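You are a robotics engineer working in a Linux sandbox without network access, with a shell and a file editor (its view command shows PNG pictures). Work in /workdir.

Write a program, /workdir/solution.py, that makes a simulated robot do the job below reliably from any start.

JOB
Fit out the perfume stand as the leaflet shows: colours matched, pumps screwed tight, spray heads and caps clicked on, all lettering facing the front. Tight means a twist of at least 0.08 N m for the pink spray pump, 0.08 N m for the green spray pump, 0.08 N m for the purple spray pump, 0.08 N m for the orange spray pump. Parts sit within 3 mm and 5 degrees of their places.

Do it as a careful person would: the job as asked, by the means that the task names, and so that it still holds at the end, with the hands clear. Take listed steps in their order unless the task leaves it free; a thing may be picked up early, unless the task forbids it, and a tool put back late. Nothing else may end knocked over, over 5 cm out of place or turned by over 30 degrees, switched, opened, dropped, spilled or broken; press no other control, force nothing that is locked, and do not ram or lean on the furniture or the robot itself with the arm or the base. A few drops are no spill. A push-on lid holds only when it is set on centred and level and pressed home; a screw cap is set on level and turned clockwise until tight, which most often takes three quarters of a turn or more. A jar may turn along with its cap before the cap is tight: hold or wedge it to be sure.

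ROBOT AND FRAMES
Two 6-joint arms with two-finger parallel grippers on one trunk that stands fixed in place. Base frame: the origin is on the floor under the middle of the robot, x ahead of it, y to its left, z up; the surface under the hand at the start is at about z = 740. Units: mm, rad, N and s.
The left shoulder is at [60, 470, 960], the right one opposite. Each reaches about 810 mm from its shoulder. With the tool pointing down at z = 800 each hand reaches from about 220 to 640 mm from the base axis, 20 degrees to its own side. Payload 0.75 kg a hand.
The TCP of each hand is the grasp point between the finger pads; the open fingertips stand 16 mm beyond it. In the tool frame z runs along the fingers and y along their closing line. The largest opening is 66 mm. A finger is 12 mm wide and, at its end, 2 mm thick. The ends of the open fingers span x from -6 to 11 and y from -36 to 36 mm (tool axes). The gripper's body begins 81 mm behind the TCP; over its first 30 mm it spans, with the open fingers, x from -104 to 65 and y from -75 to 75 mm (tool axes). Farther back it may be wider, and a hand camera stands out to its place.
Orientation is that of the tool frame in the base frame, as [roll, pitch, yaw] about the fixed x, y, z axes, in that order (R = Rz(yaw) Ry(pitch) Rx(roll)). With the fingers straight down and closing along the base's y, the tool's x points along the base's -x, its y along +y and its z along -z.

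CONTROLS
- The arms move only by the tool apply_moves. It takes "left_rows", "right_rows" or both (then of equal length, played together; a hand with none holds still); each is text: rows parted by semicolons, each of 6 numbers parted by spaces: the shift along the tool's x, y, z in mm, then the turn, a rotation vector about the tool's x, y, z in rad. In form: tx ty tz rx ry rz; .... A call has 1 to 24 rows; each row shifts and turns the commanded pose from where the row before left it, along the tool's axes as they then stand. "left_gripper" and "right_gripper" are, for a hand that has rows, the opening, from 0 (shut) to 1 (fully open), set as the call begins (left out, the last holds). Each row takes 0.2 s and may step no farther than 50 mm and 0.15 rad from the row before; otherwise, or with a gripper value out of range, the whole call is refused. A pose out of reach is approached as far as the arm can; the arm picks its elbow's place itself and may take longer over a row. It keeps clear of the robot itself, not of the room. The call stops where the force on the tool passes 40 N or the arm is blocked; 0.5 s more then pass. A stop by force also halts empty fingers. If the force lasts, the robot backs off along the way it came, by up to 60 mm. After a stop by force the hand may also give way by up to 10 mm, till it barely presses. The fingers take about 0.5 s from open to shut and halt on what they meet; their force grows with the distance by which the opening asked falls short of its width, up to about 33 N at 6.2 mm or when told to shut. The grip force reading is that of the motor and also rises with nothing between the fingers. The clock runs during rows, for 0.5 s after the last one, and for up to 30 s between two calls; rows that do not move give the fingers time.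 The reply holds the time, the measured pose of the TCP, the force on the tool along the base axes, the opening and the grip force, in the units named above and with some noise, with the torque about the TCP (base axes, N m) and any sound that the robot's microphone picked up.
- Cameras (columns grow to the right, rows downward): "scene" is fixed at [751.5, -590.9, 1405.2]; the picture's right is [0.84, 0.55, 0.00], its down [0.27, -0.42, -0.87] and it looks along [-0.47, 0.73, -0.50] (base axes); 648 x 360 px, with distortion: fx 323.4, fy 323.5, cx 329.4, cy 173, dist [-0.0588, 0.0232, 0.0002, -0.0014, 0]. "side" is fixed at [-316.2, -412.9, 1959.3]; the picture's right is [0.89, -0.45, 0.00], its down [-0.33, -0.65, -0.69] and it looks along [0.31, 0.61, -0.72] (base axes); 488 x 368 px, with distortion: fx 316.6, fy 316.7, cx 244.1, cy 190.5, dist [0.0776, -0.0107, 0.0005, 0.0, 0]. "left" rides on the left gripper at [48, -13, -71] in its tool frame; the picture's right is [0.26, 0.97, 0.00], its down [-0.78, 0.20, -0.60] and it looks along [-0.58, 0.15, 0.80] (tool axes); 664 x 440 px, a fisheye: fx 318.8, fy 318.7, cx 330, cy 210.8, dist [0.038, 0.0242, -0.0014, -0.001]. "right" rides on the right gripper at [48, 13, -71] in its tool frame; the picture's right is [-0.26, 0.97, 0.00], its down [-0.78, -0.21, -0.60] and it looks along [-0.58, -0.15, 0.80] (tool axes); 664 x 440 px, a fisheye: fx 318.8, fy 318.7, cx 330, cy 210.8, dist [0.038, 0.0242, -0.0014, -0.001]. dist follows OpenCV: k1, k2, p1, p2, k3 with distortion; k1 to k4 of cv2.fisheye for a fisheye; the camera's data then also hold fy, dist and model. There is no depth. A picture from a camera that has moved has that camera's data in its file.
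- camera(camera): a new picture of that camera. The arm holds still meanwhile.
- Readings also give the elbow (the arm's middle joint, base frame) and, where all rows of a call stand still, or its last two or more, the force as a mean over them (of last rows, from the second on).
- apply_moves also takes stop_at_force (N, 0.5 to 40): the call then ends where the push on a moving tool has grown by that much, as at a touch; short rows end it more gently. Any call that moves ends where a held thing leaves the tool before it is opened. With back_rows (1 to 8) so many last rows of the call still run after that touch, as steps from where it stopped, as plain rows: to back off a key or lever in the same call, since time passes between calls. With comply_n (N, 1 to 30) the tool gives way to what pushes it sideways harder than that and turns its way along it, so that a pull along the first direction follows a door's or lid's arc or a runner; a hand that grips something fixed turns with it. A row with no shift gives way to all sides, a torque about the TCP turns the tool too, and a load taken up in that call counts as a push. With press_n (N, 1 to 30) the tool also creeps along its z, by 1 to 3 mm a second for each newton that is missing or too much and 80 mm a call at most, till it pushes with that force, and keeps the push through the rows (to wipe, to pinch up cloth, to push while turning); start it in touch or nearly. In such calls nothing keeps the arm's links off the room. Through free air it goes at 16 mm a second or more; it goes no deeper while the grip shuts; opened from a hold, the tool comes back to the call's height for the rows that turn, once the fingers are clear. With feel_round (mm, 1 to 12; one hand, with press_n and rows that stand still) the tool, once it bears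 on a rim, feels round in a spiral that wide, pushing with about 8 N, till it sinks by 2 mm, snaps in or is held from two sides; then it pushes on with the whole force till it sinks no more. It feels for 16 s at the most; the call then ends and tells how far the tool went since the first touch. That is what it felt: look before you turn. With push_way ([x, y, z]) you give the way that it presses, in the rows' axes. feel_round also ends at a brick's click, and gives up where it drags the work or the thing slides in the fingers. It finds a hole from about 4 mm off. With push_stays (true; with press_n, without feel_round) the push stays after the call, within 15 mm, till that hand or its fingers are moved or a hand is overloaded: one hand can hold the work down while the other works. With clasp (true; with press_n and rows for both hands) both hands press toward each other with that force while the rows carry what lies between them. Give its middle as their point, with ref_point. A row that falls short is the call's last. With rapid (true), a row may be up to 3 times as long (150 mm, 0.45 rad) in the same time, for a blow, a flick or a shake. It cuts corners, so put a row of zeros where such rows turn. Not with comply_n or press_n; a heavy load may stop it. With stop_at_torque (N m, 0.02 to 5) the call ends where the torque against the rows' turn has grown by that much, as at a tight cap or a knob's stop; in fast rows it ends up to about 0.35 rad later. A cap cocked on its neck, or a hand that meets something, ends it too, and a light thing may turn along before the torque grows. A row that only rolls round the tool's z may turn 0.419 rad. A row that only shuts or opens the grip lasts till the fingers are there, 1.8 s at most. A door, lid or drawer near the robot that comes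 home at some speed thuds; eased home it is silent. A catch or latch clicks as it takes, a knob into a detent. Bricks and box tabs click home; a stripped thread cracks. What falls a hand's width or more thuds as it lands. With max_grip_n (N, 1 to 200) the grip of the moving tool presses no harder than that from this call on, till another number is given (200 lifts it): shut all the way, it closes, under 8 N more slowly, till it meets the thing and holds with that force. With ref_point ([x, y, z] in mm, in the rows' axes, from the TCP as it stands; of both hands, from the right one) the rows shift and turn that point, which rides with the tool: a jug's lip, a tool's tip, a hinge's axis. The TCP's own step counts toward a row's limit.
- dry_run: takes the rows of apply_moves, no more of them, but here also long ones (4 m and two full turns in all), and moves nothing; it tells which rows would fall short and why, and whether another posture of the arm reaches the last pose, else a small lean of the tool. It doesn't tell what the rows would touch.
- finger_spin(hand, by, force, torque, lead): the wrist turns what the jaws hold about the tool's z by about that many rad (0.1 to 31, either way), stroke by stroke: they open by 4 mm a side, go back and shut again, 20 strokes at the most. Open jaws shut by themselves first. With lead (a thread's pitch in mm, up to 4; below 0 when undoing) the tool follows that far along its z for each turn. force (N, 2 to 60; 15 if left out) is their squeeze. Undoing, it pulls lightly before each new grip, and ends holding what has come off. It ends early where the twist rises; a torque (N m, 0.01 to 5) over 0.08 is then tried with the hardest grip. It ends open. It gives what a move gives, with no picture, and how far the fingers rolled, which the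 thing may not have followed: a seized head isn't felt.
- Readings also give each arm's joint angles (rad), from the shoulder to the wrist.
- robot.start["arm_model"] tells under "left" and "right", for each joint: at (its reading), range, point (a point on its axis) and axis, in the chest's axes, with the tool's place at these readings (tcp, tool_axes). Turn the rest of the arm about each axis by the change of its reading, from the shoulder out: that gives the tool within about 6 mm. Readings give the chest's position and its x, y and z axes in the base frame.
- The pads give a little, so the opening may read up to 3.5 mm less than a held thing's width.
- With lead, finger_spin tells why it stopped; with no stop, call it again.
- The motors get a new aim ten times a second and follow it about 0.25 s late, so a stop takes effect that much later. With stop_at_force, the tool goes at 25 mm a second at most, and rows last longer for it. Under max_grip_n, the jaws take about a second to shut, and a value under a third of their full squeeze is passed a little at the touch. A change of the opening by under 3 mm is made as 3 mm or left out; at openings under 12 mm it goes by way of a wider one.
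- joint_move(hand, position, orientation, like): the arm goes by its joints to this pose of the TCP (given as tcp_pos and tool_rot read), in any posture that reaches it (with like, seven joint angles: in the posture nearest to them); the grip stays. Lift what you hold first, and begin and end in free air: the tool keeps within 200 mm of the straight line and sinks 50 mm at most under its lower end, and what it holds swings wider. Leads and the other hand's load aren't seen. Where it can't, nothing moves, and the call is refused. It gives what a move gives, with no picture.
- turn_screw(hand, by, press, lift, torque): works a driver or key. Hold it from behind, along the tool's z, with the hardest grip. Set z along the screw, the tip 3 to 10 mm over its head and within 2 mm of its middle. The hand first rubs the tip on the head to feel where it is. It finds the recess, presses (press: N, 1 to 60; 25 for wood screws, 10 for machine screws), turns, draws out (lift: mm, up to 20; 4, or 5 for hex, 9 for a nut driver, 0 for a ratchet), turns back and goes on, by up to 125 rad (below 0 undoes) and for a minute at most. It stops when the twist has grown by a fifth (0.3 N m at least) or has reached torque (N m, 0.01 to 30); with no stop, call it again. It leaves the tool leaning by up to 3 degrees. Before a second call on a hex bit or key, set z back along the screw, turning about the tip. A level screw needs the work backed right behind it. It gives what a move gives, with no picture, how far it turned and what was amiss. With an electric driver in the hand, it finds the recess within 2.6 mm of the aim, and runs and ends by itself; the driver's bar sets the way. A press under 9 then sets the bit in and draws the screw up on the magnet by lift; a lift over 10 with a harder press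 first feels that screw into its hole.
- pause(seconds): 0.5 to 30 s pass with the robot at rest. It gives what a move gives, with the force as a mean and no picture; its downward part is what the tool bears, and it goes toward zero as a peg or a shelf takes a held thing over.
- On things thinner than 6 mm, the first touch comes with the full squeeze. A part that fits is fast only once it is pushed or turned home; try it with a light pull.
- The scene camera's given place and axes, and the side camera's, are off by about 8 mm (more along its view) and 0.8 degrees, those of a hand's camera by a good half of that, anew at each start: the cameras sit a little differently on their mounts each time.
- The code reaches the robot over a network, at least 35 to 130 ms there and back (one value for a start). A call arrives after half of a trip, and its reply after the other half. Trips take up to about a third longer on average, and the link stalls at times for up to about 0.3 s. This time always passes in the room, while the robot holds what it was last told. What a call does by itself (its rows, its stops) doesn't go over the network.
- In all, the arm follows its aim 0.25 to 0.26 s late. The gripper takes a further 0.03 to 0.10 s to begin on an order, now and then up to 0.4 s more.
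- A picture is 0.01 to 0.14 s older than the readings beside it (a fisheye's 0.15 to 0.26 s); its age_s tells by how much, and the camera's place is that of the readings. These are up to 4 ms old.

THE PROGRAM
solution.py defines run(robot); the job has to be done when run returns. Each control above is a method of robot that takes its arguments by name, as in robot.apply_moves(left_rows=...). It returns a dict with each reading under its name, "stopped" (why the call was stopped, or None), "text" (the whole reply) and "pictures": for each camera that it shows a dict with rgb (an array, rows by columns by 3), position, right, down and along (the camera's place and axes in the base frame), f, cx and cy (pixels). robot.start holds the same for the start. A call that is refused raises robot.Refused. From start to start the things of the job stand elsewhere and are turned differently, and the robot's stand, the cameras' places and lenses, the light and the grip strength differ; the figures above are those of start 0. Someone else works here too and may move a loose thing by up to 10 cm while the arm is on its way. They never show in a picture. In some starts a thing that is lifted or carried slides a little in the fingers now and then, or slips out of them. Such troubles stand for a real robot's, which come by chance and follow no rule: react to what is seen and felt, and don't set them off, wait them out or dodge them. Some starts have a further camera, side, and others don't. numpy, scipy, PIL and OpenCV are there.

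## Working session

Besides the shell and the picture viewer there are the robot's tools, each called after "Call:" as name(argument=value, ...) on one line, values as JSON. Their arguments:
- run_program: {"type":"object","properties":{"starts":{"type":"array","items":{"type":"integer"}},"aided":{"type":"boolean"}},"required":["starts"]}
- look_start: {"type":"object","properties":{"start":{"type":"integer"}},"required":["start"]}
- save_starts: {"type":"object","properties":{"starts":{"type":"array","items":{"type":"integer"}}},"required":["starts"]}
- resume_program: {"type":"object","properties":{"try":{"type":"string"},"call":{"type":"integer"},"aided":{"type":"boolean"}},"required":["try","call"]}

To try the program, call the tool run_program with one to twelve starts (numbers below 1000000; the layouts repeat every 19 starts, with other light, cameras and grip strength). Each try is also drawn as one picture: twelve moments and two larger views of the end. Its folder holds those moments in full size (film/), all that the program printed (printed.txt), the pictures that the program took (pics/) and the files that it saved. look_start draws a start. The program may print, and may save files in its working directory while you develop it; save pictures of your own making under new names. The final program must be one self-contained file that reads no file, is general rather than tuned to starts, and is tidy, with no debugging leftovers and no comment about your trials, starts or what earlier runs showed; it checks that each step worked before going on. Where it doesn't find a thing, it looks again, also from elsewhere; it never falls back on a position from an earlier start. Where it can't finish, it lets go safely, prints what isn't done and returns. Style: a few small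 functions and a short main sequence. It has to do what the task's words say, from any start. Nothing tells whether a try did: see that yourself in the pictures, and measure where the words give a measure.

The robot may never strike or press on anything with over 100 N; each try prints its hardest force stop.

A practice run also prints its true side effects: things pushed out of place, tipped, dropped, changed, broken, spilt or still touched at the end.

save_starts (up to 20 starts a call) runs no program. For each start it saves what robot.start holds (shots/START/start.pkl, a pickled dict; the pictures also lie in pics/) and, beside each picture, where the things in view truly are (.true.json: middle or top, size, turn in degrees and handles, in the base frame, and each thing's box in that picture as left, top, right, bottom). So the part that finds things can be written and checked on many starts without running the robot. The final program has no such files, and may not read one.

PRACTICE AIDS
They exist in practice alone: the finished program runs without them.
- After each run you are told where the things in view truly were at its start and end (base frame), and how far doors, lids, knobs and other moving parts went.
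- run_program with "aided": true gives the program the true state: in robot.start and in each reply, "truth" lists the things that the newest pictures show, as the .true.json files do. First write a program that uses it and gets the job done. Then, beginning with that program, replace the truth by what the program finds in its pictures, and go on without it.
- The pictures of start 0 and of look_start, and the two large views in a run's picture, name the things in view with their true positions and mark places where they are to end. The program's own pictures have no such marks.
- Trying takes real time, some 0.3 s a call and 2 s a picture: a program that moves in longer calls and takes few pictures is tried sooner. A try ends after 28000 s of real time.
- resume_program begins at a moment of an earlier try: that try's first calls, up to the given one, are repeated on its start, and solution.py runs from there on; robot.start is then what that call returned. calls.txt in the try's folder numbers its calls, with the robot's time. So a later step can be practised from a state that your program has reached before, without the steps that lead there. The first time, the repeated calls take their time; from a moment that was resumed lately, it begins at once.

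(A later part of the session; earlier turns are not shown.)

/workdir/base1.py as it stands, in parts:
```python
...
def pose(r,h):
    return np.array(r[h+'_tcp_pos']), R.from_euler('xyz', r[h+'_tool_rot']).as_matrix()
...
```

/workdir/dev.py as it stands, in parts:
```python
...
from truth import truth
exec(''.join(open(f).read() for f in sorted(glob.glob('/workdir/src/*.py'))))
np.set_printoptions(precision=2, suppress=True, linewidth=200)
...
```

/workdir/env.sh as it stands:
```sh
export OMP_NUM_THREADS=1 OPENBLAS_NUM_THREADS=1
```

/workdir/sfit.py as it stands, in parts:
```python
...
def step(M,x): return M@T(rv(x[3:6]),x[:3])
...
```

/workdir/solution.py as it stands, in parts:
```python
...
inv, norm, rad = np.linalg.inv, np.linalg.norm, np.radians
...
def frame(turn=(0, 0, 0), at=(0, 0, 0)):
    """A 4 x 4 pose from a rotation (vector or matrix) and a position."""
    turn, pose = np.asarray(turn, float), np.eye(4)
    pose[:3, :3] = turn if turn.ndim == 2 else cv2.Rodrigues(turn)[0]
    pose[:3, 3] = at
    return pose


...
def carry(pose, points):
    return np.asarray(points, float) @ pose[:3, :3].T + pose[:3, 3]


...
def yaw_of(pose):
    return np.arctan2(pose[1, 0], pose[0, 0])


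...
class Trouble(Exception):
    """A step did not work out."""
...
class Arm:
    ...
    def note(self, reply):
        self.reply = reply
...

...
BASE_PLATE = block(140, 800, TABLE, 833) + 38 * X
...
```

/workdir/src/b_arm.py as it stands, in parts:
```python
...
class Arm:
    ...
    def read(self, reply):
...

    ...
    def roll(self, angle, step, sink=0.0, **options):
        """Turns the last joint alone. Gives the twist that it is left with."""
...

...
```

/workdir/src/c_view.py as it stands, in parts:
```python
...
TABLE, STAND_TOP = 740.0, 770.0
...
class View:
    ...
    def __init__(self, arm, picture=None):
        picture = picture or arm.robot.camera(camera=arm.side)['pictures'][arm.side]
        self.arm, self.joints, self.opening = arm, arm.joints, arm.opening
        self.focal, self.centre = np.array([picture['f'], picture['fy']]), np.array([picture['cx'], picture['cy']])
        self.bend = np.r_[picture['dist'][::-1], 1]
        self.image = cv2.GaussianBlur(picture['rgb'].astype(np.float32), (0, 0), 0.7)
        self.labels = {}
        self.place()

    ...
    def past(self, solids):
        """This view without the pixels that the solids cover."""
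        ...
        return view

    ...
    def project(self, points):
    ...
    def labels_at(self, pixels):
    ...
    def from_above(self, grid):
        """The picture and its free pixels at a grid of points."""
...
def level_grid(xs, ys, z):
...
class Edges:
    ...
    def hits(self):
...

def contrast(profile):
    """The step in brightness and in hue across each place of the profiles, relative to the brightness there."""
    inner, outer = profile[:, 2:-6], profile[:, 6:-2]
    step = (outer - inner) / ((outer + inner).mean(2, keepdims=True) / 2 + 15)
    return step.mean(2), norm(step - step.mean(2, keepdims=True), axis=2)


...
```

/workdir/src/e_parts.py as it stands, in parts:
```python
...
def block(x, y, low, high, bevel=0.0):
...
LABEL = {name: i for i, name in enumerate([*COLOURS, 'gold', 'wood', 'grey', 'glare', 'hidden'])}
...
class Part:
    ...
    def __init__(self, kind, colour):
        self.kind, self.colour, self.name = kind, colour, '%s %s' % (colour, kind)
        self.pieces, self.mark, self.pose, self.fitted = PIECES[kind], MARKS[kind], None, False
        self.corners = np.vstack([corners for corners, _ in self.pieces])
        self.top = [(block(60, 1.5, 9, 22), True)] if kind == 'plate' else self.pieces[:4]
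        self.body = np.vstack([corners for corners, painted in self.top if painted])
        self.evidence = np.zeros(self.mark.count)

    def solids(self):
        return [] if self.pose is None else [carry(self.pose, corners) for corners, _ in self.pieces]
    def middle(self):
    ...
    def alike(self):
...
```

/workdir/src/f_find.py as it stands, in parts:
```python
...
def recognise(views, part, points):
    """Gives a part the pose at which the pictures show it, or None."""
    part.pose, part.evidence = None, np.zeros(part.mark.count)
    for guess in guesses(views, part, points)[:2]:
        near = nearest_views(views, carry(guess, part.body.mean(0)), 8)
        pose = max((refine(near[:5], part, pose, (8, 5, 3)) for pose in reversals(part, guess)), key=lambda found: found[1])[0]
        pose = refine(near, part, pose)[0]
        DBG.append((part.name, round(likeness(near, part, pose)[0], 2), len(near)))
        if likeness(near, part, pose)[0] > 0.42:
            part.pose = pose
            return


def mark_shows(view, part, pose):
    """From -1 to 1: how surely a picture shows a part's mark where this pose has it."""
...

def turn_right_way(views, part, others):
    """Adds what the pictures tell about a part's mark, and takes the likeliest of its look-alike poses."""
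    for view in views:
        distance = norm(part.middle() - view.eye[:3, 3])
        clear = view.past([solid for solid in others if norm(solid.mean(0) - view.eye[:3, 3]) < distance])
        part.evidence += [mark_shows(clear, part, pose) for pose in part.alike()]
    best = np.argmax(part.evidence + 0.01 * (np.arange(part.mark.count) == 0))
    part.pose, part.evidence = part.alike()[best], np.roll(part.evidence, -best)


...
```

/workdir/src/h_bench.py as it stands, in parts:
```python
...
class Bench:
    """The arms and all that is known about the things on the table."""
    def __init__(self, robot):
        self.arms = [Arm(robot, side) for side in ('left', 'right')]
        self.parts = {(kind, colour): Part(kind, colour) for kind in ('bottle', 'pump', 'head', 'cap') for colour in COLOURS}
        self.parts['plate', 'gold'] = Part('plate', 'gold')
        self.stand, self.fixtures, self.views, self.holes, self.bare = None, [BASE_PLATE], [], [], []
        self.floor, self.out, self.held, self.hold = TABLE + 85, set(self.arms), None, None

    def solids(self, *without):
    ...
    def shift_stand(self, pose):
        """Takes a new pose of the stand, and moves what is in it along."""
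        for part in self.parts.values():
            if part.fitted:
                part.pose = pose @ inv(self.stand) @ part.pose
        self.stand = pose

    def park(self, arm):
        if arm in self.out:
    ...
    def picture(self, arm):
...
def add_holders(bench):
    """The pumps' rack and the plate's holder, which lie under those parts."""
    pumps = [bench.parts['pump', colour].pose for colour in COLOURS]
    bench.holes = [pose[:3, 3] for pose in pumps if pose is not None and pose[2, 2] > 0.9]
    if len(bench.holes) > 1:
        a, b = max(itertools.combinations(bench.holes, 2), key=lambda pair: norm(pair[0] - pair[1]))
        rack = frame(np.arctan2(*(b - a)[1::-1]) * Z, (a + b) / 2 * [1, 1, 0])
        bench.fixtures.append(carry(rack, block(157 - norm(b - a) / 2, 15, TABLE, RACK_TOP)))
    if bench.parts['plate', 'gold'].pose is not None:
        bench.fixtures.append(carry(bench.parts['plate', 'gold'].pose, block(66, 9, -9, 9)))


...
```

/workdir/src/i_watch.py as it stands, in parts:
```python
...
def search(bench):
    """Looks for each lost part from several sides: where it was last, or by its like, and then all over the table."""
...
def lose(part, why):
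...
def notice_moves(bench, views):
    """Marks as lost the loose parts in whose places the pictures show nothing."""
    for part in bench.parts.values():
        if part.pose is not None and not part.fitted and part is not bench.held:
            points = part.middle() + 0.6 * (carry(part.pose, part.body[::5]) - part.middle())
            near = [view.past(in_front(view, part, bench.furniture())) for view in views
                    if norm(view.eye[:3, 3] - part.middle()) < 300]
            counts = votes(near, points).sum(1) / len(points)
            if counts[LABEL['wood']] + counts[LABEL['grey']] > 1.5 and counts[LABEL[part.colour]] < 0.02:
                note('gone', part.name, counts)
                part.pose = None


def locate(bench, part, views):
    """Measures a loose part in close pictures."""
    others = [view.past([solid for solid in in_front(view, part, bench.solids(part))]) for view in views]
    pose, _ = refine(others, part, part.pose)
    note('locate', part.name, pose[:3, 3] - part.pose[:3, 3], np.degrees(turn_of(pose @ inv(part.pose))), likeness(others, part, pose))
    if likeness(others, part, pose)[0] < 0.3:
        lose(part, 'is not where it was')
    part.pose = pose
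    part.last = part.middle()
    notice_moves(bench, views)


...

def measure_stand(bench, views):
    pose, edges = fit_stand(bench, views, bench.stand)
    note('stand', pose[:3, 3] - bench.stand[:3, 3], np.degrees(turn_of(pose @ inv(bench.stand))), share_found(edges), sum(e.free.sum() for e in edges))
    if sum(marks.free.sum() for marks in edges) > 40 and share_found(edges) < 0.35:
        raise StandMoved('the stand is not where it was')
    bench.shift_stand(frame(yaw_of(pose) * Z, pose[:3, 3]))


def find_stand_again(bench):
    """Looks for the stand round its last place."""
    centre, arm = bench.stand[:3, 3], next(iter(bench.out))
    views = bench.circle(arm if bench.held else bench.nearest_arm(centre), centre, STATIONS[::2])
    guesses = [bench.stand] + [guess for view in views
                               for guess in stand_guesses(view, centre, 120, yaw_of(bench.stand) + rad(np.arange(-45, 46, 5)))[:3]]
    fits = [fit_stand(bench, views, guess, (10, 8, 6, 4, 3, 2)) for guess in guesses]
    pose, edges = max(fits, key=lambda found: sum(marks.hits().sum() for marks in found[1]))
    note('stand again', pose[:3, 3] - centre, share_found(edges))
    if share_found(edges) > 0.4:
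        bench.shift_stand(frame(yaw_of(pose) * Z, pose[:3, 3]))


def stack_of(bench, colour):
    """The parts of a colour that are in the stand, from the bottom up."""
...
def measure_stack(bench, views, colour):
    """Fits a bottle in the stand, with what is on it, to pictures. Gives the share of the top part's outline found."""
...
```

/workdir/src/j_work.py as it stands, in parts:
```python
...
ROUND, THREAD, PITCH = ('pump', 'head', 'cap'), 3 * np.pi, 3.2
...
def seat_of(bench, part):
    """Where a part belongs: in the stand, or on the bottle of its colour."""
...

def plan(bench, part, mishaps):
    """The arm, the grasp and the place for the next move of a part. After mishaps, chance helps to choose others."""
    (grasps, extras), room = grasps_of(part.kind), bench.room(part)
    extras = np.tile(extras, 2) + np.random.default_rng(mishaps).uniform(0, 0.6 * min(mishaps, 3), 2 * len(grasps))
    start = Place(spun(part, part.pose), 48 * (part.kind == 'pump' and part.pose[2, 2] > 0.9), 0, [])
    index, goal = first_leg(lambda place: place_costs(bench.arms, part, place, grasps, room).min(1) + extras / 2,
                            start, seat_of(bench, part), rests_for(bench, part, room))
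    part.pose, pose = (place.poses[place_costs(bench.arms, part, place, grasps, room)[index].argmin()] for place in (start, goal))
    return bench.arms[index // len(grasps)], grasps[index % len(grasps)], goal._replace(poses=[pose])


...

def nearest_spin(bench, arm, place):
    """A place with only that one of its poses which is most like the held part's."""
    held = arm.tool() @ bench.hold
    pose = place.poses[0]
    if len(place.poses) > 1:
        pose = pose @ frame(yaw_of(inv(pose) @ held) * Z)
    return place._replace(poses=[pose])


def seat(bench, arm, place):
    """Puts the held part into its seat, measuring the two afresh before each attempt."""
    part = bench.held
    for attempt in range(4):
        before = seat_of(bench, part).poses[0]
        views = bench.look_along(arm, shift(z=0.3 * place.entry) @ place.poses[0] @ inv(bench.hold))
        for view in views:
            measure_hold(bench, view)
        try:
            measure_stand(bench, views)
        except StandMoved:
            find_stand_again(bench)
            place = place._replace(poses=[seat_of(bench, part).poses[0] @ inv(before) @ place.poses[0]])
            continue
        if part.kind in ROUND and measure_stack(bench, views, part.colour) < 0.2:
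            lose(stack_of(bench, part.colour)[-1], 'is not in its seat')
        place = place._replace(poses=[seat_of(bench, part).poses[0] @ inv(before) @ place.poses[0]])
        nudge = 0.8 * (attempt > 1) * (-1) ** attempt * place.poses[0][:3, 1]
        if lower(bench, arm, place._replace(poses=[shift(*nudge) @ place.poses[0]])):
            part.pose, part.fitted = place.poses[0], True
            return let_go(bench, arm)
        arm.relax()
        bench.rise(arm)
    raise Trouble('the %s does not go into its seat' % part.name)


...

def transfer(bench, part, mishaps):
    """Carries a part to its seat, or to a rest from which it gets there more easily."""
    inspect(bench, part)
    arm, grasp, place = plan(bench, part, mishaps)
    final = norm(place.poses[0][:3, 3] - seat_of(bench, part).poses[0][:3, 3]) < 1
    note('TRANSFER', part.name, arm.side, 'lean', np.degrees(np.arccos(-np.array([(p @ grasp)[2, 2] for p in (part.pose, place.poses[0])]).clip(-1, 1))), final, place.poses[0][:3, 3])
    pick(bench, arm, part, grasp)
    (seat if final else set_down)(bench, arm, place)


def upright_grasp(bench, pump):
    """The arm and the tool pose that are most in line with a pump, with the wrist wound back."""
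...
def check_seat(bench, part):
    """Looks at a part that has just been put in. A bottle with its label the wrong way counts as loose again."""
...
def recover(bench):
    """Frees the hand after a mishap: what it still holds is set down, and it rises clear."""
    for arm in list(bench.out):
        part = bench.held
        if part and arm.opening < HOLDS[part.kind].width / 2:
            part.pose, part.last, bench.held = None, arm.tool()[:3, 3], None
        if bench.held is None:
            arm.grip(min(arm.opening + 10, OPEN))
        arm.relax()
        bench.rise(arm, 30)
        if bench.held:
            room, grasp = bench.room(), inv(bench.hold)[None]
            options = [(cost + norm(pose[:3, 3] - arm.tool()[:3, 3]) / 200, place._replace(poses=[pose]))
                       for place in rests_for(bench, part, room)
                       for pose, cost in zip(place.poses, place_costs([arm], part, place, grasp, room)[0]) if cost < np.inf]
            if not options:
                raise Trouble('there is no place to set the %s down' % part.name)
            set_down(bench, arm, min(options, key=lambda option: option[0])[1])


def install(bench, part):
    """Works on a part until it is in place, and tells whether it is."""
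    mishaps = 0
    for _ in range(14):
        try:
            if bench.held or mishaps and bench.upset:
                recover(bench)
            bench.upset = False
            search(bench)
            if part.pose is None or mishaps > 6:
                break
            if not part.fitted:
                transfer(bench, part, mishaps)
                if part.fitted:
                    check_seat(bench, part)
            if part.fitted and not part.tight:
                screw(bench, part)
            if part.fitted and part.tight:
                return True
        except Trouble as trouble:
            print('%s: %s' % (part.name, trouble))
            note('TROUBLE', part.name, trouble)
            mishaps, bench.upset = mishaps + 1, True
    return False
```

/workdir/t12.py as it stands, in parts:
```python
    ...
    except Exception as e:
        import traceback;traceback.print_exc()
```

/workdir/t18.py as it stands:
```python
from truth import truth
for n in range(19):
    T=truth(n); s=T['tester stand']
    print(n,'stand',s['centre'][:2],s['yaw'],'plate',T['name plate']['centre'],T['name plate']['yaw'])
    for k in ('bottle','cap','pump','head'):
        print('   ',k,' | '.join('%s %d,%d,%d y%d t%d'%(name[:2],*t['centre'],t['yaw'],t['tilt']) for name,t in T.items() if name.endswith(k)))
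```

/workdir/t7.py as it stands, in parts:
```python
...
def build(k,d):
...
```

View /workdir/start0/pics/000_scene.png

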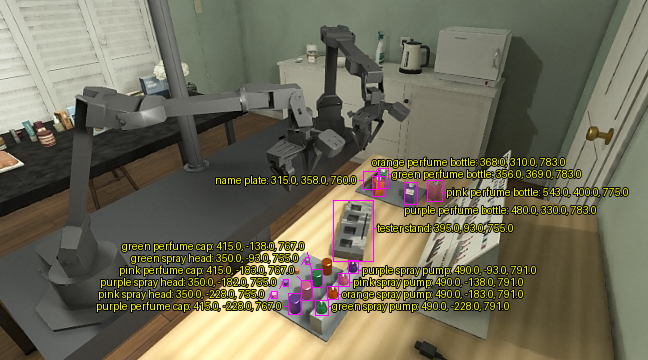

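```bash
cd /workdir && . ./env.sh && timeout 100 python t18.py; cat truth.py; ls runs/012_start0; cat shots/0/pics/*scene*.true.json | head -c 1500
```

```text
0 stand [395.0, 93.0] 110.0 plate [315.0, 358.0, 760.0] -91.0
    bottle pi 543,400,775 y-121 t0 | gr 356,369,783 y-77 t0 | pu 480,330,783 y9 t0 | or 368,310,783 y-134 t0
    cap pi 415,-183,767 y-90 t0 | gr 415,-138,767 y-90 t0 | pu 415,-228,767 y-90 t0
    pump pi 490,-138,791 y-90 t0 | gr 490,-228,791 y-90 t0 | pu 490,-93,791 y-90 t0 | or 490,-183,791 y-90 t0
    head pi 350,-228,755 y-90 t0 | gr 350,-93,755 y-90 t0 | pu 350,-182,755 y-90 t0
1 stand [416.0, 142.0] -108.0 plate [277.0, 388.0, 760.0] -95.0
    bottle pi 561,455,775 y112 t0 | gr 415,447,783 y-123 t0 | pu 453,357,783 y-132 t0 | or 346,313,783 y-26 t0
    cap pi 365,-133,767 y-90 t0 | gr 365,-88,767 y-90 t0 | pu 365,-178,767 y-90 t0
    pump pi 440,-88,791 y-90 t0 | gr 440,-178,791 y-90 t0 | pu 440,-43,791 y-90 t0 | or 440,-133,791 y-90 t0
    head pi 300,-178,755 y-90 t0 | gr 300,-43,755 y-90 t0 | pu 300,-132,755 y-90 t0
2 stand [498.0, 53.0] 85.0 plate [361.0, 269.0, 760.0] -89.0
    bottle pi 642,319,775 y-38 t0 | gr 379,408,756 y121 t90 | pu 544,229,783 y-68 t0 | or 447,219,783 y-4 t0
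    cap pi 465,-232,767 y-90 t0 | gr 465,-187,767 y-90 t0 | pu 481,-294,761 y149 t90
    pump pi 540,-187,791 y-90 t0 | gr 540,-277,791 y-90 t0 | pu 540,-142,791 y-90 t0 | or 540,-232,791 y-90 t0
    head pi 400,-277,755 y-90 t0 | gr 400,-142,755 y-90 t0 | pu 400,-232,755 y-90 t0
3 stand [323.0, -9.0] -113.0 plate [235.0, 231.0, 760.0] -86.0
    bottle pi 481,287,775 y153 t0 | gr 269,273,783 y46 t0 | pu 394,189,783 y-95 t0 | or 248,102,756 y-22 t90
    cap pi 315,-283,767 y-90 t0 | gr 315,-238,767 y-90 t0 | pu 315,-328,767 y-90 t0
    pump pi 390,-238,791 y-90 t0 | gr 390,-328,791 y-90 t0 | pu 390,-193,791 y-90 t0 | or 390,-283,791 y-90 t0
    head pi 249,-346,755 y-115 t0 | gr 250,-193,755 y-90 t0 | pu 250,-283,755 y-90 t0
4 stand [320.0, -74.0] -90.0 plate [216.0, 220.0, 760.0] -98.0
    bottle pi 411,70,775 y-166 t0 | gr 344,259,783 y49 t0 | pu 397,147,783 y-95 t0 | or 298,179,783 y-176 t0
    cap pi 298,-331,767 y-93 t0 | gr 300,-286,767 y-93 t0 | pu 296,-376,767 y-93 t0
    pump pi 375,-290,791 y-93 t0 | gr 371,-380,791 y-93 t0 | pu 377,-245,791 y-93 t0 | or 373,-335,791 y-93 t0
    head pi 231,-373,755 y-93 t0 | gr 237,-238,755 y-93 t0 | pu 233,-328,755 y-93 t0
5 stand [367.0, 44.0] -95.0 plate [236.0, 309.0, 760.0] -91.0
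    bottle pi 490,370,756 y100 t90 | gr 280,343,783 y-80 t0 | pu 425,235,783 y143 t0 | or 278,187,756 y-24 t90
    cap pi 310,-222,767 y-88 t0 | gr 309,-177,767 y-88 t0 | pu 312,-267,767 y-88 t0
    pump pi 384,-175,791 y-88 t0 | gr 387,-265,791 y-88 t0 | pu 383,-130,791 y-88 t0 | or 385,-220,791 y-88 t0
    head pi 236,-276,755 y-38 t0 | gr 243,-134,755 y-88 t0 | pu 245,-224,755 y-88 t0
6 stand [353.0, -57.0] -86.0 plate [260.0, 181.0, 760.0] -81.0
    bottle pi 504,207,775 y107 t0 | gr 297,248,783 y85 t0 | pu 484,93,756 y29 t90 | or 335,158,783 y-88 t0
    cap pi 351,-327,767 y-93 t0 | gr 354,-282,767 y-93 t0 | pu 331,-386,761 y-176 t90
    pump pi 429,-287,791 y-93 t0 | gr 423,-376,791 y-93 t0 | pu 431,-242,791 y-93 t0 | or 426,-332,791 y-93 t0
    head pi 284,-368,755 y-93 t0 | gr 291,-234,755 y-93 t0 | pu 286,-324,755 y-93 t0
7 stand [413.0, 46.0] -83.0 plate [335.0, 290.0, 760.0] -90.0
    bottle pi 519,353,783 y125 t0 | gr 465,271,783 y-88 t0 | pu 582,318,756 y-136 t90 | or 394,267,783 y-74 t0
    cap pi 413,-227,767 y-90 t0 | gr 413,-182,767 y-90 t0 | pu 413,-272,767 y-90 t0
    pump pi 488,-182,791 y-90 t0 | gr 488,-272,791 y-90 t0 | pu 489,-137,791 y-90 t0 | or 488,-227,791 y-90 t0
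    head pi 348,-271,755 y-90 t0 | gr 349,-136,755 y-90 t0 | pu 348,-226,755 y-90 t0
8 stand [427.0, 81.0] -74.0 plate [331.0, 339.0, 760.0] -89.0
    bottle pi 608,402,775 y-72 t0 | gr 404,400,783 y-104 t0 | pu 509,216,756 y94 t90 | or 404,266,783 y111 t0
    cap pi 415,-183,767 y-90 t0 | gr 415,-138,767 y-90 t0 | pu 415,-228,767 y-90 t0
    pump pi 490,-138,791 y-90 t0 | gr 490,-228,791 y-90 t0 | pu 490,-93,791 y-90 t0 | or 490,-183,791 y-90 t0
    head pi 366,-238,755 y59 t0 | gr 350,-93,755 y-90 t0 | pu 350,-183,755 y-90 t0
9 stand [475.0, 56.0] -98.0 plate [366.0, 326.0, 760.0] -100.0
    bottle pi 639,304,775 y159 t0 | gr 422,346,783 y11 t0 | pu 602,219,756 y49 t90 | or 429,279,783 y-107 t0
    cap pi 444,-214,767 y-92 t0 | gr 446,-169,767 y-92 t0 | pu 443,-259,767 y-92 t0
    pump pi 483,-172,761 y-142 t99 | gr 518,-261,791 y-92 t0 | pu 522,-126,791 y-92 t0 | or 519,-216,791 y-92 t0
    head pi 394,-261,755 y-160 t0 | gr 382,-122,755 y-92 t0 | pu 379,-212,755 y-92 t0
10 stand [316.0, 55.0] -140.0 plate [209.0, 286.0, 760.0] -92.0
    bottle pi 401,330,783 y121 t0 | gr 291,401,756 y167 t90 | pu 445,247,756 y-89 t90 | or 242,300,783 y79 t0
    cap pi 315,-232,767 y-90 t0 | gr 315,-187,767 y-90 t0 | pu 315,-277,767 y-90 t0
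    pump pi 390,-187,791 y-90 t0 | gr 390,-277,791 y-90 t0 | pu 356,-111,753 y156 t99 | or 390,-232,791 y-90 t0
    head pi 250,-277,755 y-90 t0 | gr 250,-142,755 y-90 t0 | pu 250,-232,755 y-90 t0
11 stand [452.0, 92.0] 102.0 plate [313.0, 327.0, 760.0] -74.0
    bottle pi 643,391,775 y45 t0 | gr 376,419,783 y-176 t0 | pu 491,254,756 y-153 t90 | or 383,301,783 y-142 t0
    cap pi 398,-185,767 y-91 t0 | gr 399,-140,767 y-91 t0 | pu 398,-230,767 y-91 t0
    pump pi 474,-141,791 y-91 t0 | gr 473,-231,791 y-91 t0 | pu 447,-92,763 y-113 t102 | or 473,-186,791 y-91 t0
    head pi 333,-229,755 y-91 t0 | gr 335,-94,755 y-91 t0 | pu 333,-184,755 y-91 t0
12 stand [408.0, -43.0] -103.0 plate [303.0, 200.0, 760.0] -94.0
    bottle pi 659,238,775 y107 t0 | gr 415,231,783 y-149 t0 | pu 476,246,783 y-127 t0 | or 355,204,783 y-59 t0
    cap pi 415,-332,767 y-90 t0 | gr 415,-287,767 y-90 t0 | pu 415,-377,767 y-90 t0
    pump pi 490,-287,791 y-90 t0 | gr 490,-377,791 y-90 t0 | pu 490,-243,791 y-90 t0 | or 490,-332,791 y-90 t0
    head pi 350,-377,755 y-90 t0 | gr 336,-228,755 y-66 t0 | pu 338,-346,755 y-33 t0
13 stand [413.0, 92.0] -92.0 plate [349.0, 350.0, 760.0] -87.0
    bottle pi 536,232,775 y151 t0 | gr 390,398,783 y-67 t0 | pu 533,342,783 y92 t0 | or 274,400,756 y80 t90
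    cap pi 415,-182,767 y-90 t0 | gr 415,-137,767 y-90 t0 | pu 415,-227,767 y-90 t0
    pump pi 490,-137,791 y-90 t0 | gr 490,-227,791 y-90 t0 | pu 490,-92,791 y-90 t0 | or 490,-182,791 y-90 t0
    head pi 350,-227,755 y-90 t0 | gr 350,-92,755 y-90 t0 | pu 350,-182,755 y-90 t0
14 stand [456.0, -10.0] -79.0 plate [385.0, 240.0, 760.0] -90.0
    bottle pi 578,122,775 y130 t0 | gr 451,381,756 y22 t90 | pu 668,286,775 y108 t0 | or 423,223,783 y-164 t0
    cap pi 465,-282,767 y-90 t0 | gr 465,-237,767 y-90 t0 | pu 465,-327,767 y-90 t0
    pump pi 540,-237,791 y-90 t0 | gr 540,-327,791 y-90 t0 | pu 540,-192,791 y-90 t0 | or 540,-282,791 y-90 t0
    head pi 400,-327,755 y-90 t0 | gr 400,-192,755 y-90 t0 | pu 400,-282,755 y-90 t0
15 stand [512.0, 140.0] -105.0 plate [395.0, 396.0, 760.0] -83.0
    bottle pi 572,391,783 y131 t0 | gr 436,464,783 y-70 t0 | pu 637,383,756 y-100 t90 | or 465,342,783 y143 t0
    cap pi 465,-132,767 y-90 t0 | gr 465,-87,767 y-90 t0 | pu 465,-177,767 y-90 t0
    pump pi 540,-87,791 y-90 t0 | gr 540,-177,791 y-90 t0 | pu 540,-42,791 y-90 t0 | or 540,-132,791 y-90 t0
    head pi 381,-197,755 y-116 t0 | gr 400,-42,755 y-90 t0 | pu 400,-132,755 y-90 t0
16 stand [308.0, -8.0] -116.0 plate [235.0, 240.0, 760.0] -90.0
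    bottle pi 464,306,775 y167 t0 | gr 303,296,783 y-20 t0 | pu 374,259,783 y74 t0 | or 305,205,783 y-97 t0
    cap pi 315,-283,767 y-90 t0 | gr 315,-238,767 y-90 t0 | pu 316,-344,761 y166 t90
    pump pi 390,-237,791 y-90 t0 | gr 390,-328,791 y-90 t0 | pu 390,-193,791 y-90 t0 | or 390,-283,791 y-90 t0
    head pi 250,-328,755 y-90 t0 | gr 250,-193,755 y-90 t0 | pu 250,-283,755 y-90 t0
17 stand [318.0, 84.0] -101.0 plate [230.0, 342.0, 760.0] -87.0
    bottle pi 493,362,775 y-12 t0 | gr 298,381,783 y-101 t0 | pu 462,231,756 y-135 t90 | or 302,311,783 y-94 t0
    cap pi 315,-183,767 y-90 t0 | gr 315,-138,767 y-90 t0 | pu 302,-246,761 y-165 t90
    pump pi 390,-138,791 y-90 t0 | gr 390,-228,791 y-90 t0 | pu 390,-93,791 y-90 t0 | or 390,-183,791 y-90 t0
    head pi 250,-228,755 y-90 t0 | gr 250,-93,755 y-90 t0 | pu 250,-183,755 y-90 t0
18 stand [344.0, -81.0] 159.0 plate [263.0, 215.0, 760.0] -95.0
    bottle pi 472,82,775 y165 t0 | gr 327,84,756 y82 t90 | pu 510,283,756 y-69 t90 | or 336,240,783 y128 t0
    cap pi 358,-325,767 y-89 t0 | gr 357,-280,767 y-89 t0 | pu 359,-370,767 y-89 t0
    pump pi 432,-278,791 y-89 t0 | gr 434,-368,791 y-89 t0 | pu 432,-233,791 y-89 t0 | or 433,-323,791 y-89 t0
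    head pi 294,-371,755 y-89 t0 | gr 283,-228,755 y-137 t0 | pu 293,-326,755 y-89 t0
import json,glob,numpy as np
def truth(s):
    th={}
    for f in glob.glob(f'/workdir/shots/{s%19}/pics/*.true.json'):
        for t in json.load(open(f))['things']: th[t['name']]=t
    return th
calls.txt
dev.pkl
film
film.png
pics
printed.txt
solution.py
trace.txt
{"time_s": 0.0, "things": [{"name": "tester stand", "centre": [395.0, 93.0, 755.0], "size": [240.0, 85.0, 30.0], "yaw": 110.0, "tilt": 0, "foot_top_z": [740.0, 770.0], "box": [333, 200, 373, 261]}, {"name": "pink perfume bottle", "centre": [543.0, 400.0, 775.0], "size": [32.0, 32.0, 70.0], "yaw": -121.0, "tilt": 0, "foot_top_z": [740.0, 810.0], "box": [427, 180, 442, 201]}, {"name": "green perfume bottle", "centre": [356.0, 369.0, 783.0], "size": [32.0, 32.0, 70.0], "yaw": -77.0, "tilt": 0, "foot_top_z": [748.0, 818.0], "box": [378, 168, 388, 188]}, {"name": "purple perfume bottle", "centre": [480.0, 330.0, 783.0], "size": [32.0, 32.0, 70.0], "yaw": 9.0, "tilt": 0, "foot_top_z": [748.0, 818.0], "box": [404, 182, 417, 204]}, {"name": "orange perfume bottle", "centre": [368.0, 310.0, 783.0], "size": [32.0, 32.0, 70.0], "yaw": -134.0, "tilt": 0, "foot_top_z": [748.0, 818.0], "box": [372, 176, 385, 196]}, {"name": "name plate", "centre": [315.0, 358.0, 760.0], "size": [120.0, 3.0, 22.0], "yaw": -91.0, "tilt": 0, "foot_top_z": [749.0, 771.0], "box": [363, 171, 379, 189]}, {"name": "pink spray pump", "centre": [490.0, -138.0, 791.0], "size": [25.0, 25.0, 75.0], "yaw": -90.0, "tilt": 0, "foot_top_z": [754.0, 829.0], "box": [338, 273, 349, 286]}, {"name": "pink spray head", "centre": [350.0, -228.0, 755.0], "size": [13.0, 12.0, 14.0], "yaw": -90.0, "tilt": 0, "foot_top_z": [748.0, 762.0], "box": [271, 291, 277, 298]}, {"name": "pink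 perfume cap", "centre": [415.0, -183.0, 767.0], "si
```

```bash
cd /workdir && . ./env.sh && cp -r src v/src_ctx5 && python - <<'EOF'
import re
def sub(f,a,b,n=1):
    s=open('src/'+f).read(); assert s.count(a)>=1,(f,a); open('src/'+f,'w').write(s.replace(a,b) if n==0 else s.replace(a,b,n))
sub('c_view.py',"        self.labels = {}\n","        self.labels, self.load = {}, []\n")
sub('c_view.py','''def contrast(profile):''','''def share_found(edges):
    """Of the model's points that are in sight, the share that lies on edges."""
    return sum(marks.hits().sum() for marks in edges) / max(sum(marks.free.sum() for marks in edges), 1)


def contrast(profile):''')
sub('e_parts.py',"""        self.evidence = np.zeros(self.mark.count)

""","""        self.evidence, self.inspected, self.last = np.zeros(self.mark.count), False, None
        self.searches, self.mishaps, self.moves, self.turned, self.tight = 0, 0, 0, 0.0, False

    def done(self):
        return self.fitted and (self.tight or self.kind != 'pump')

""")
sub('f_find.py','''def turn_right_way(views, part, others):
    """Adds what the pictures tell about a part's mark, and takes the likeliest of its look-alike poses."""
    for view in views:
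        distance = norm(part.middle() - view.eye[:3, 3])
        clear = view.past([solid for solid in others if norm(solid.mean(0) - view.eye[:3, 3]) < distance])
        part.evidence += [mark_shows(clear, part, pose) for pose in part.alike()]
    best = np.argmax(part.evidence + 0.01 * (np.arange(part.mark.count) == 0))
    part.pose, part.evidence = part.alike()[best], np.roll(part.evidence, -best)
''','''def in_front(view, part, solids):
    """Those solids that may hide a part in a picture."""
    return [solid for solid in solids if norm(solid.mean(0) - view.eye[:3, 3]) < norm(part.middle() - view.eye[:3, 3])]


def turn_right_way(views, part, others):
    """Adds what the pictures tell about a part's mark, and takes the likeliest look-alike pose. Tells if that is another."""
    for view in views:
        clear = view.past(in_front(view, part, others))
        part.evidence += [mark_shows(clear, part, pose) for pose in part.alike()]
    best = np.argmax(part.evidence + 0.01 * (np.arange(part.mark.count) == 0))
    part.pose, part.evidence = part.alike()[best], np.roll(part.evidence, -best)
    return best > 0


def expectation(part):
    """Before a mark is seen: standing parts are likely upright, and a plate likely faces the robot."""
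    return np.array([-pose[:3, :3] @ part.mark.facing @ {'plate': X, 'bottle': 0 * X}.get(part.kind, Z) for pose in part.alike()]) / 2
''')
sub('f_find.py','''    part.pose, part.evidence = None, np.zeros(part.mark.count)
''','''    part.pose = None
''')
sub('f_find.py','''            part.pose = pose
            return
''','''            part.pose = pose
            part.evidence = expectation(part)
            return
''')
s=open('src/f_find.py').read()
s+='''

def bare_table(views):
    """Spots with room round them where the pictures show the bare table."""
    grid = level_grid(np.arange(200, 700, 5.0), np.arange(-450, 551, 5.0), TABLE)
    seen, bare = np.zeros((2, *grid.shape[:2]))
    for view in views:
        labels, light = view.labels_at(view.project(grid)), view.from_above(grid)[0].mean(2)
        bare += np.isin(labels, [LABEL['wood'], LABEL['glare']]) & (light > 0.6 * np.percentile(view.image.mean(2), 85))
        seen += labels != LABEL['hidden']
    spare = 5 * cv2.distanceTransform(np.pad(bare > 0.5 * seen + 0.5, 1).astype(np.uint8), cv2.DIST_L2, 5)[1:-1, 1:-1]
    spots = []
    for point in sorted(grid[spare > 28], key=lambda point: abs(point[1])):
        if all(norm(point - other) > 35 + abs(point[1]) / 5 for other in spots):
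            spots.append(point)
    return spots
'''
open('src/f_find.py','w').write(s)
sub('h_bench.py',"self.stand, self.fixtures, self.views, self.holes, self.bare = None, [BASE_PLATE], [], [], []","self.stand, self.fixtures, self.views, self.holes, self.holder, self.bare = None, [BASE_PLATE], [], [], [], []")
sub('h_bench.py',"self.floor, self.out, self.held, self.hold = TABLE + 85, set(self.arms), None, None","self.floor, self.out, self.held, self.hold, self.upset = TABLE + 85, set(self.arms), None, None, False")
sub('h_bench.py','''        bench.fixtures.append(carry(bench.parts['plate', 'gold'].pose, block(66, 9, -9, 9)))''','''        bench.holder = bench.parts['plate', 'gold'].alike()
        bench.fixtures.append(carry(bench.holder[0], block(66, 9, -9, 9)))''')
sub('i_watch.py',"others = [view.past([solid for solid in in_front(view, part, bench.solids(part))]) for view in views]","others = [view.past(in_front(view, part, bench.solids(part))) for view in views]")
sub('i_watch.py','''def measure_stand(bench, views):
''','''def measure_stand(bench, views):
    """Measures the stand in close pictures. Tells whether it is still about where it was."""
''')
sub('i_watch.py','''        raise StandMoved('the stand is not where it was')
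    bench.shift_stand(frame(yaw_of(pose) * Z, pose[:3, 3]))
''','''        find_stand_again(bench)
        return False
    bench.shift_stand(frame(yaw_of(pose) * Z, pose[:3, 3]))
    return True
''')
s=open('src/j_work.py').read()
i=s.index('def nearest_spin');j=s.index('def seat(');s=s[:i]+s[j:]
s=s.replace('''        try:
            measure_stand(bench, views)
        except StandMoved:
            find_stand_again(bench)
            place = place._replace(poses=[seat_of(bench, part).poses[0] @ inv(before) @ place.poses[0]])
            continue
        if part.kind in ROUND and measure_stack(bench, views, part.colour) < 0.2:
            lose(stack_of(bench, part.colour)[-1], 'is not in its seat')
        place = place._replace(poses=[seat_of(bench, part).poses[0] @ inv(before) @ place.poses[0]])
''','''        steady = measure_stand(bench, views)
        if steady and part.kind in ROUND and measure_stack(bench, views, part.colour) < 0.2:
            lose(stack_of(bench, part.colour)[-1], 'is not in its seat')
        place = place._replace(poses=[seat_of(bench, part).poses[0] @ inv(before) @ place.poses[0]])
        if not steady:
            continue
''')
s=s.replace("part.pose, part.fitted = place.poses[0], True\n","part.pose, part.fitted, part.turned, part.tight = place.poses[0], True, 0.0, False\n")
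s=s.replace('''    measure_stand(bench, views)
    if measure_stack(bench, views, pump.colour) < 0.2:
        lose(pump''','''    if not measure_stand(bench, views):
        raise Trouble('the stand has been moved')
    if measure_stack(bench, views, pump.colour) < 0.2:
        lose(pump''')
s=s.replace('''def plan(bench, part, mishaps):''','''def plan(bench, part):''').replace("np.random.default_rng(mishaps).uniform(0, 0.6 * min(mishaps, 3), 2 * len(grasps))","np.random.default_rng(part.moves).uniform(0, 0.6 * min(part.mishaps, 3), 2 * len(grasps))")
s=s.replace("def transfer(bench, part, mishaps):","def transfer(bench, part):").replace("plan(bench, part, mishaps)","plan(bench, part)")
s=s.replace('''    (seat if final else set_down)(bench, arm, place)
''','''    (seat if final else set_down)(bench, arm, place)
    if final:
        check_seat(bench, part)
''')
i=s.index('def install')
s=s[:i].rstrip()+'\n'
s=s.replace('''    """Frees the hand after a mishap: what it still holds is set down, and it rises clear."""
    for arm in list(bench.out):''','''    """Frees the hand after a mishap: what it still holds is set down, and it rises clear."""
    for arm in list(bench.out) if bench.upset else []:''')
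s+='''    bench.upset = False
'''
open('src/j_work.py','w').write(s)
open('src/k_main.py','w').write('''

# ---------------------------------------------------------------- the job

STEPS = ('bottle', 'pump', 'head', 'cap', 'plate')


def next_part(bench):
    """The part to work on, in the leaflet's order. One that gives trouble waits for the others of its kind."""
    due = [part for part in bench.parts.values() if not part.done() and part.mishaps < 8 and part.moves < 16
           and (part.kind not in ROUND or bench.parts[STEPS[STEPS.index(part.kind) - 1], part.colour].done())]
    return min(due, key=lambda part: (STEPS.index(part.kind), part.mishaps // 2), default=None)


def work_on(bench, part):
    recover(bench)
    search(bench)
    if part.pose is None:
        raise Trouble('the %s is not to be seen' % part.name)
    (screw if part.fitted else transfer)(bench, part)


def withdraw(bench):
    recover(bench)
    for arm in bench.arms:
        bench.park(arm)


def attempt(bench, step, *arguments):
    """Does a step, and tells whether it worked."""
    try:
        step(bench, *arguments)
        return True
    except (Trouble, bench.arms[0].robot.Refused, ValueError) as trouble:
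        note('TROUBLE', trouble, '' if isinstance(trouble, Trouble) else traceback.format_exc())
        print(trouble)
        bench.upset = True
        return False


def run(robot):
    bench = Bench(robot)
    surveyed = any(attempt(bench, survey) for _ in range(2))
    while surveyed and next_part(bench):
        part = next_part(bench)
        part.moves += 1
        part.mishaps += not attempt(bench, work_on, part)
    any(attempt(bench, withdraw) for _ in range(3))
    print('Not done:', ', '.join(part.name for part in bench.parts.values() if not part.done()) or 'nothing')
''')
sub('dev.py'.replace('dev.py','../dev.py'),"exec(''.join","import traceback\nDBG=[]\ndef note(*a): pass\nexec(''.join")
EOF
cat > build.sh <<'EOF'
#!/bin/sh
# build.sh final | dev [extra files]
cd /workdir
if [ "$1" = final ]; then cat src/*.py | grep -v -E '^\s*(note\(|DBG\.)' > solution.py
else shift; cat src/*.py exp/log.py "$@" > solution.py; fi
python -m py_compile solution.py && wc -l solution.py
EOF
chmod +x build.sh; python -V; cat runs/012_start0/trace.txt | head -80; cat runs/012_start0/calls.txt | head -5
```

```text
Python 3.13.15
PICK green bottle left lean 0.0
   TRUE green bottle ([356.0, 369.0, 783.0], -77.0, 0, [748.0, 818.0])
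   measure green bottle [-2.79 -0.83  0.76] [0.07 0.07 0.13] [(59, 117), (55, 55), (87, 119), (52, 52)]
128 down [-0.32  0.5   0.14] [-0.6 -0.3 -0. ] F[ 4. -2.  3.] M-0.06 o43.9 g0  
131 shut [-0.04  1.8  -0.27] [-0.5 -0.3 -0.1] F[ 5. -3.  8.] M-0.05 o31.3 g22  
132 lifted [-0.56  2.13 -1.73] [-0.4 -0.3 -0. ] F[-1. -0. -9.] M0.06 o31.3 g22  
   TRUE green bottle ([372.0, 38.0, 838.0], 110.0, 0, [803.0, 873.0])
   in hand [-0.67  0.15  0.68] [0.19 0.21 0.04] [0.1  0.05 0.14] [(73, 114), (75, 86)]
   in hand [-0.67 -0.02  0.61] [ 0.7   0.13 -0.25] [0.13 0.09 0.14] [(52, 114), (72, 86)]
   stand [0.16 0.11 0.4 ] [-0.01  0.01  0.05] [0.1 0.1 0.2] [(20, 20), (43, 47), (25, 25), (58, 69)]
152 above [ 0.64 -0.42 22.72] [-0.2  0.4 -0.2] F[-1.  0. -0.] M-0.01 o31.3 g23  
154 push 14.0 0 [-1.18  0.82 17.43] [-0.1  0.   0.2] F[ 1. -3.  6.] M-0.02 o31.3 g22  
156 push 0.0 3 [-1.13  0.9   0.34] [0.1 0.  0.2] F[ 2. -4.  6.] M0.16 o31.3 g23  
158 open  F[-0.  0. -2.] M0.02 o44.5 g0  
   TRUE green bottle ([394.0, 63.0, 785.0], 110.0, 0, [750.0, 820.0])
PICK green pump right lean 15.0
   TRUE green pump ([490.0, -228.0, 791.0], -90.0, 0, [754.0, 829.0])
   measure green pump [2.76 1.07 0.47] [0.17 0.1  0.35] [(24, 37), (1, 19), (18, 22), (37, 37), (6, 18), (20, 21)]
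178 down [ 0.18 -0.15 -0.82] [ 0.3  0.6 -0.2] F[-11.  -6.   2.] M-0.01 o31.0 g0  
180 shut [ 2.67  0.64 -0.31] [ 0.5 -0.1 -0.1] F[-2. -1.  2.] M0.02 o18.7 g22  
182 lifted [ 2.98 -0.3   0.5 ] [ 0.  -0.4  0.1] F[-1. -1. -7.] M-0.01 o18.7 g23  
   TRUE green pump ([414.0, 37.0, 874.0], -55.0, 0, [837.0, 912.0])
   in hand [-0.75 -0.17  1.18] [-0.29 -0.22  0.16] [0.18 0.1  0.35] [(30, 33), (14, 16), (31, 33), (30, 33)]
   in hand [-1.06 -0.26  1.55] [-0.3  -0.2   0.08] [0.17 0.09 0.34] [(33, 33), (15, 16), (28, 33), (31, 33)]
   stand [ 0.04  0.03 -0.44] [0.12 0.09 0.03] [0.09 0.13 0.19] [(61, 66), (79, 95), (71, 71), (112, 124)]
   site [-0.12  0.18  0.87] [-0.09  0.25  0.87] [0.17 0.19 0.28] [(61, 84), (37, 39), (56, 88), (39, 39)]
1 3.8 s apply_moves
2 7.6 s apply_moves
3 7.7 s camera
4 10.3 s apply_moves
5 10.4 s camera
```

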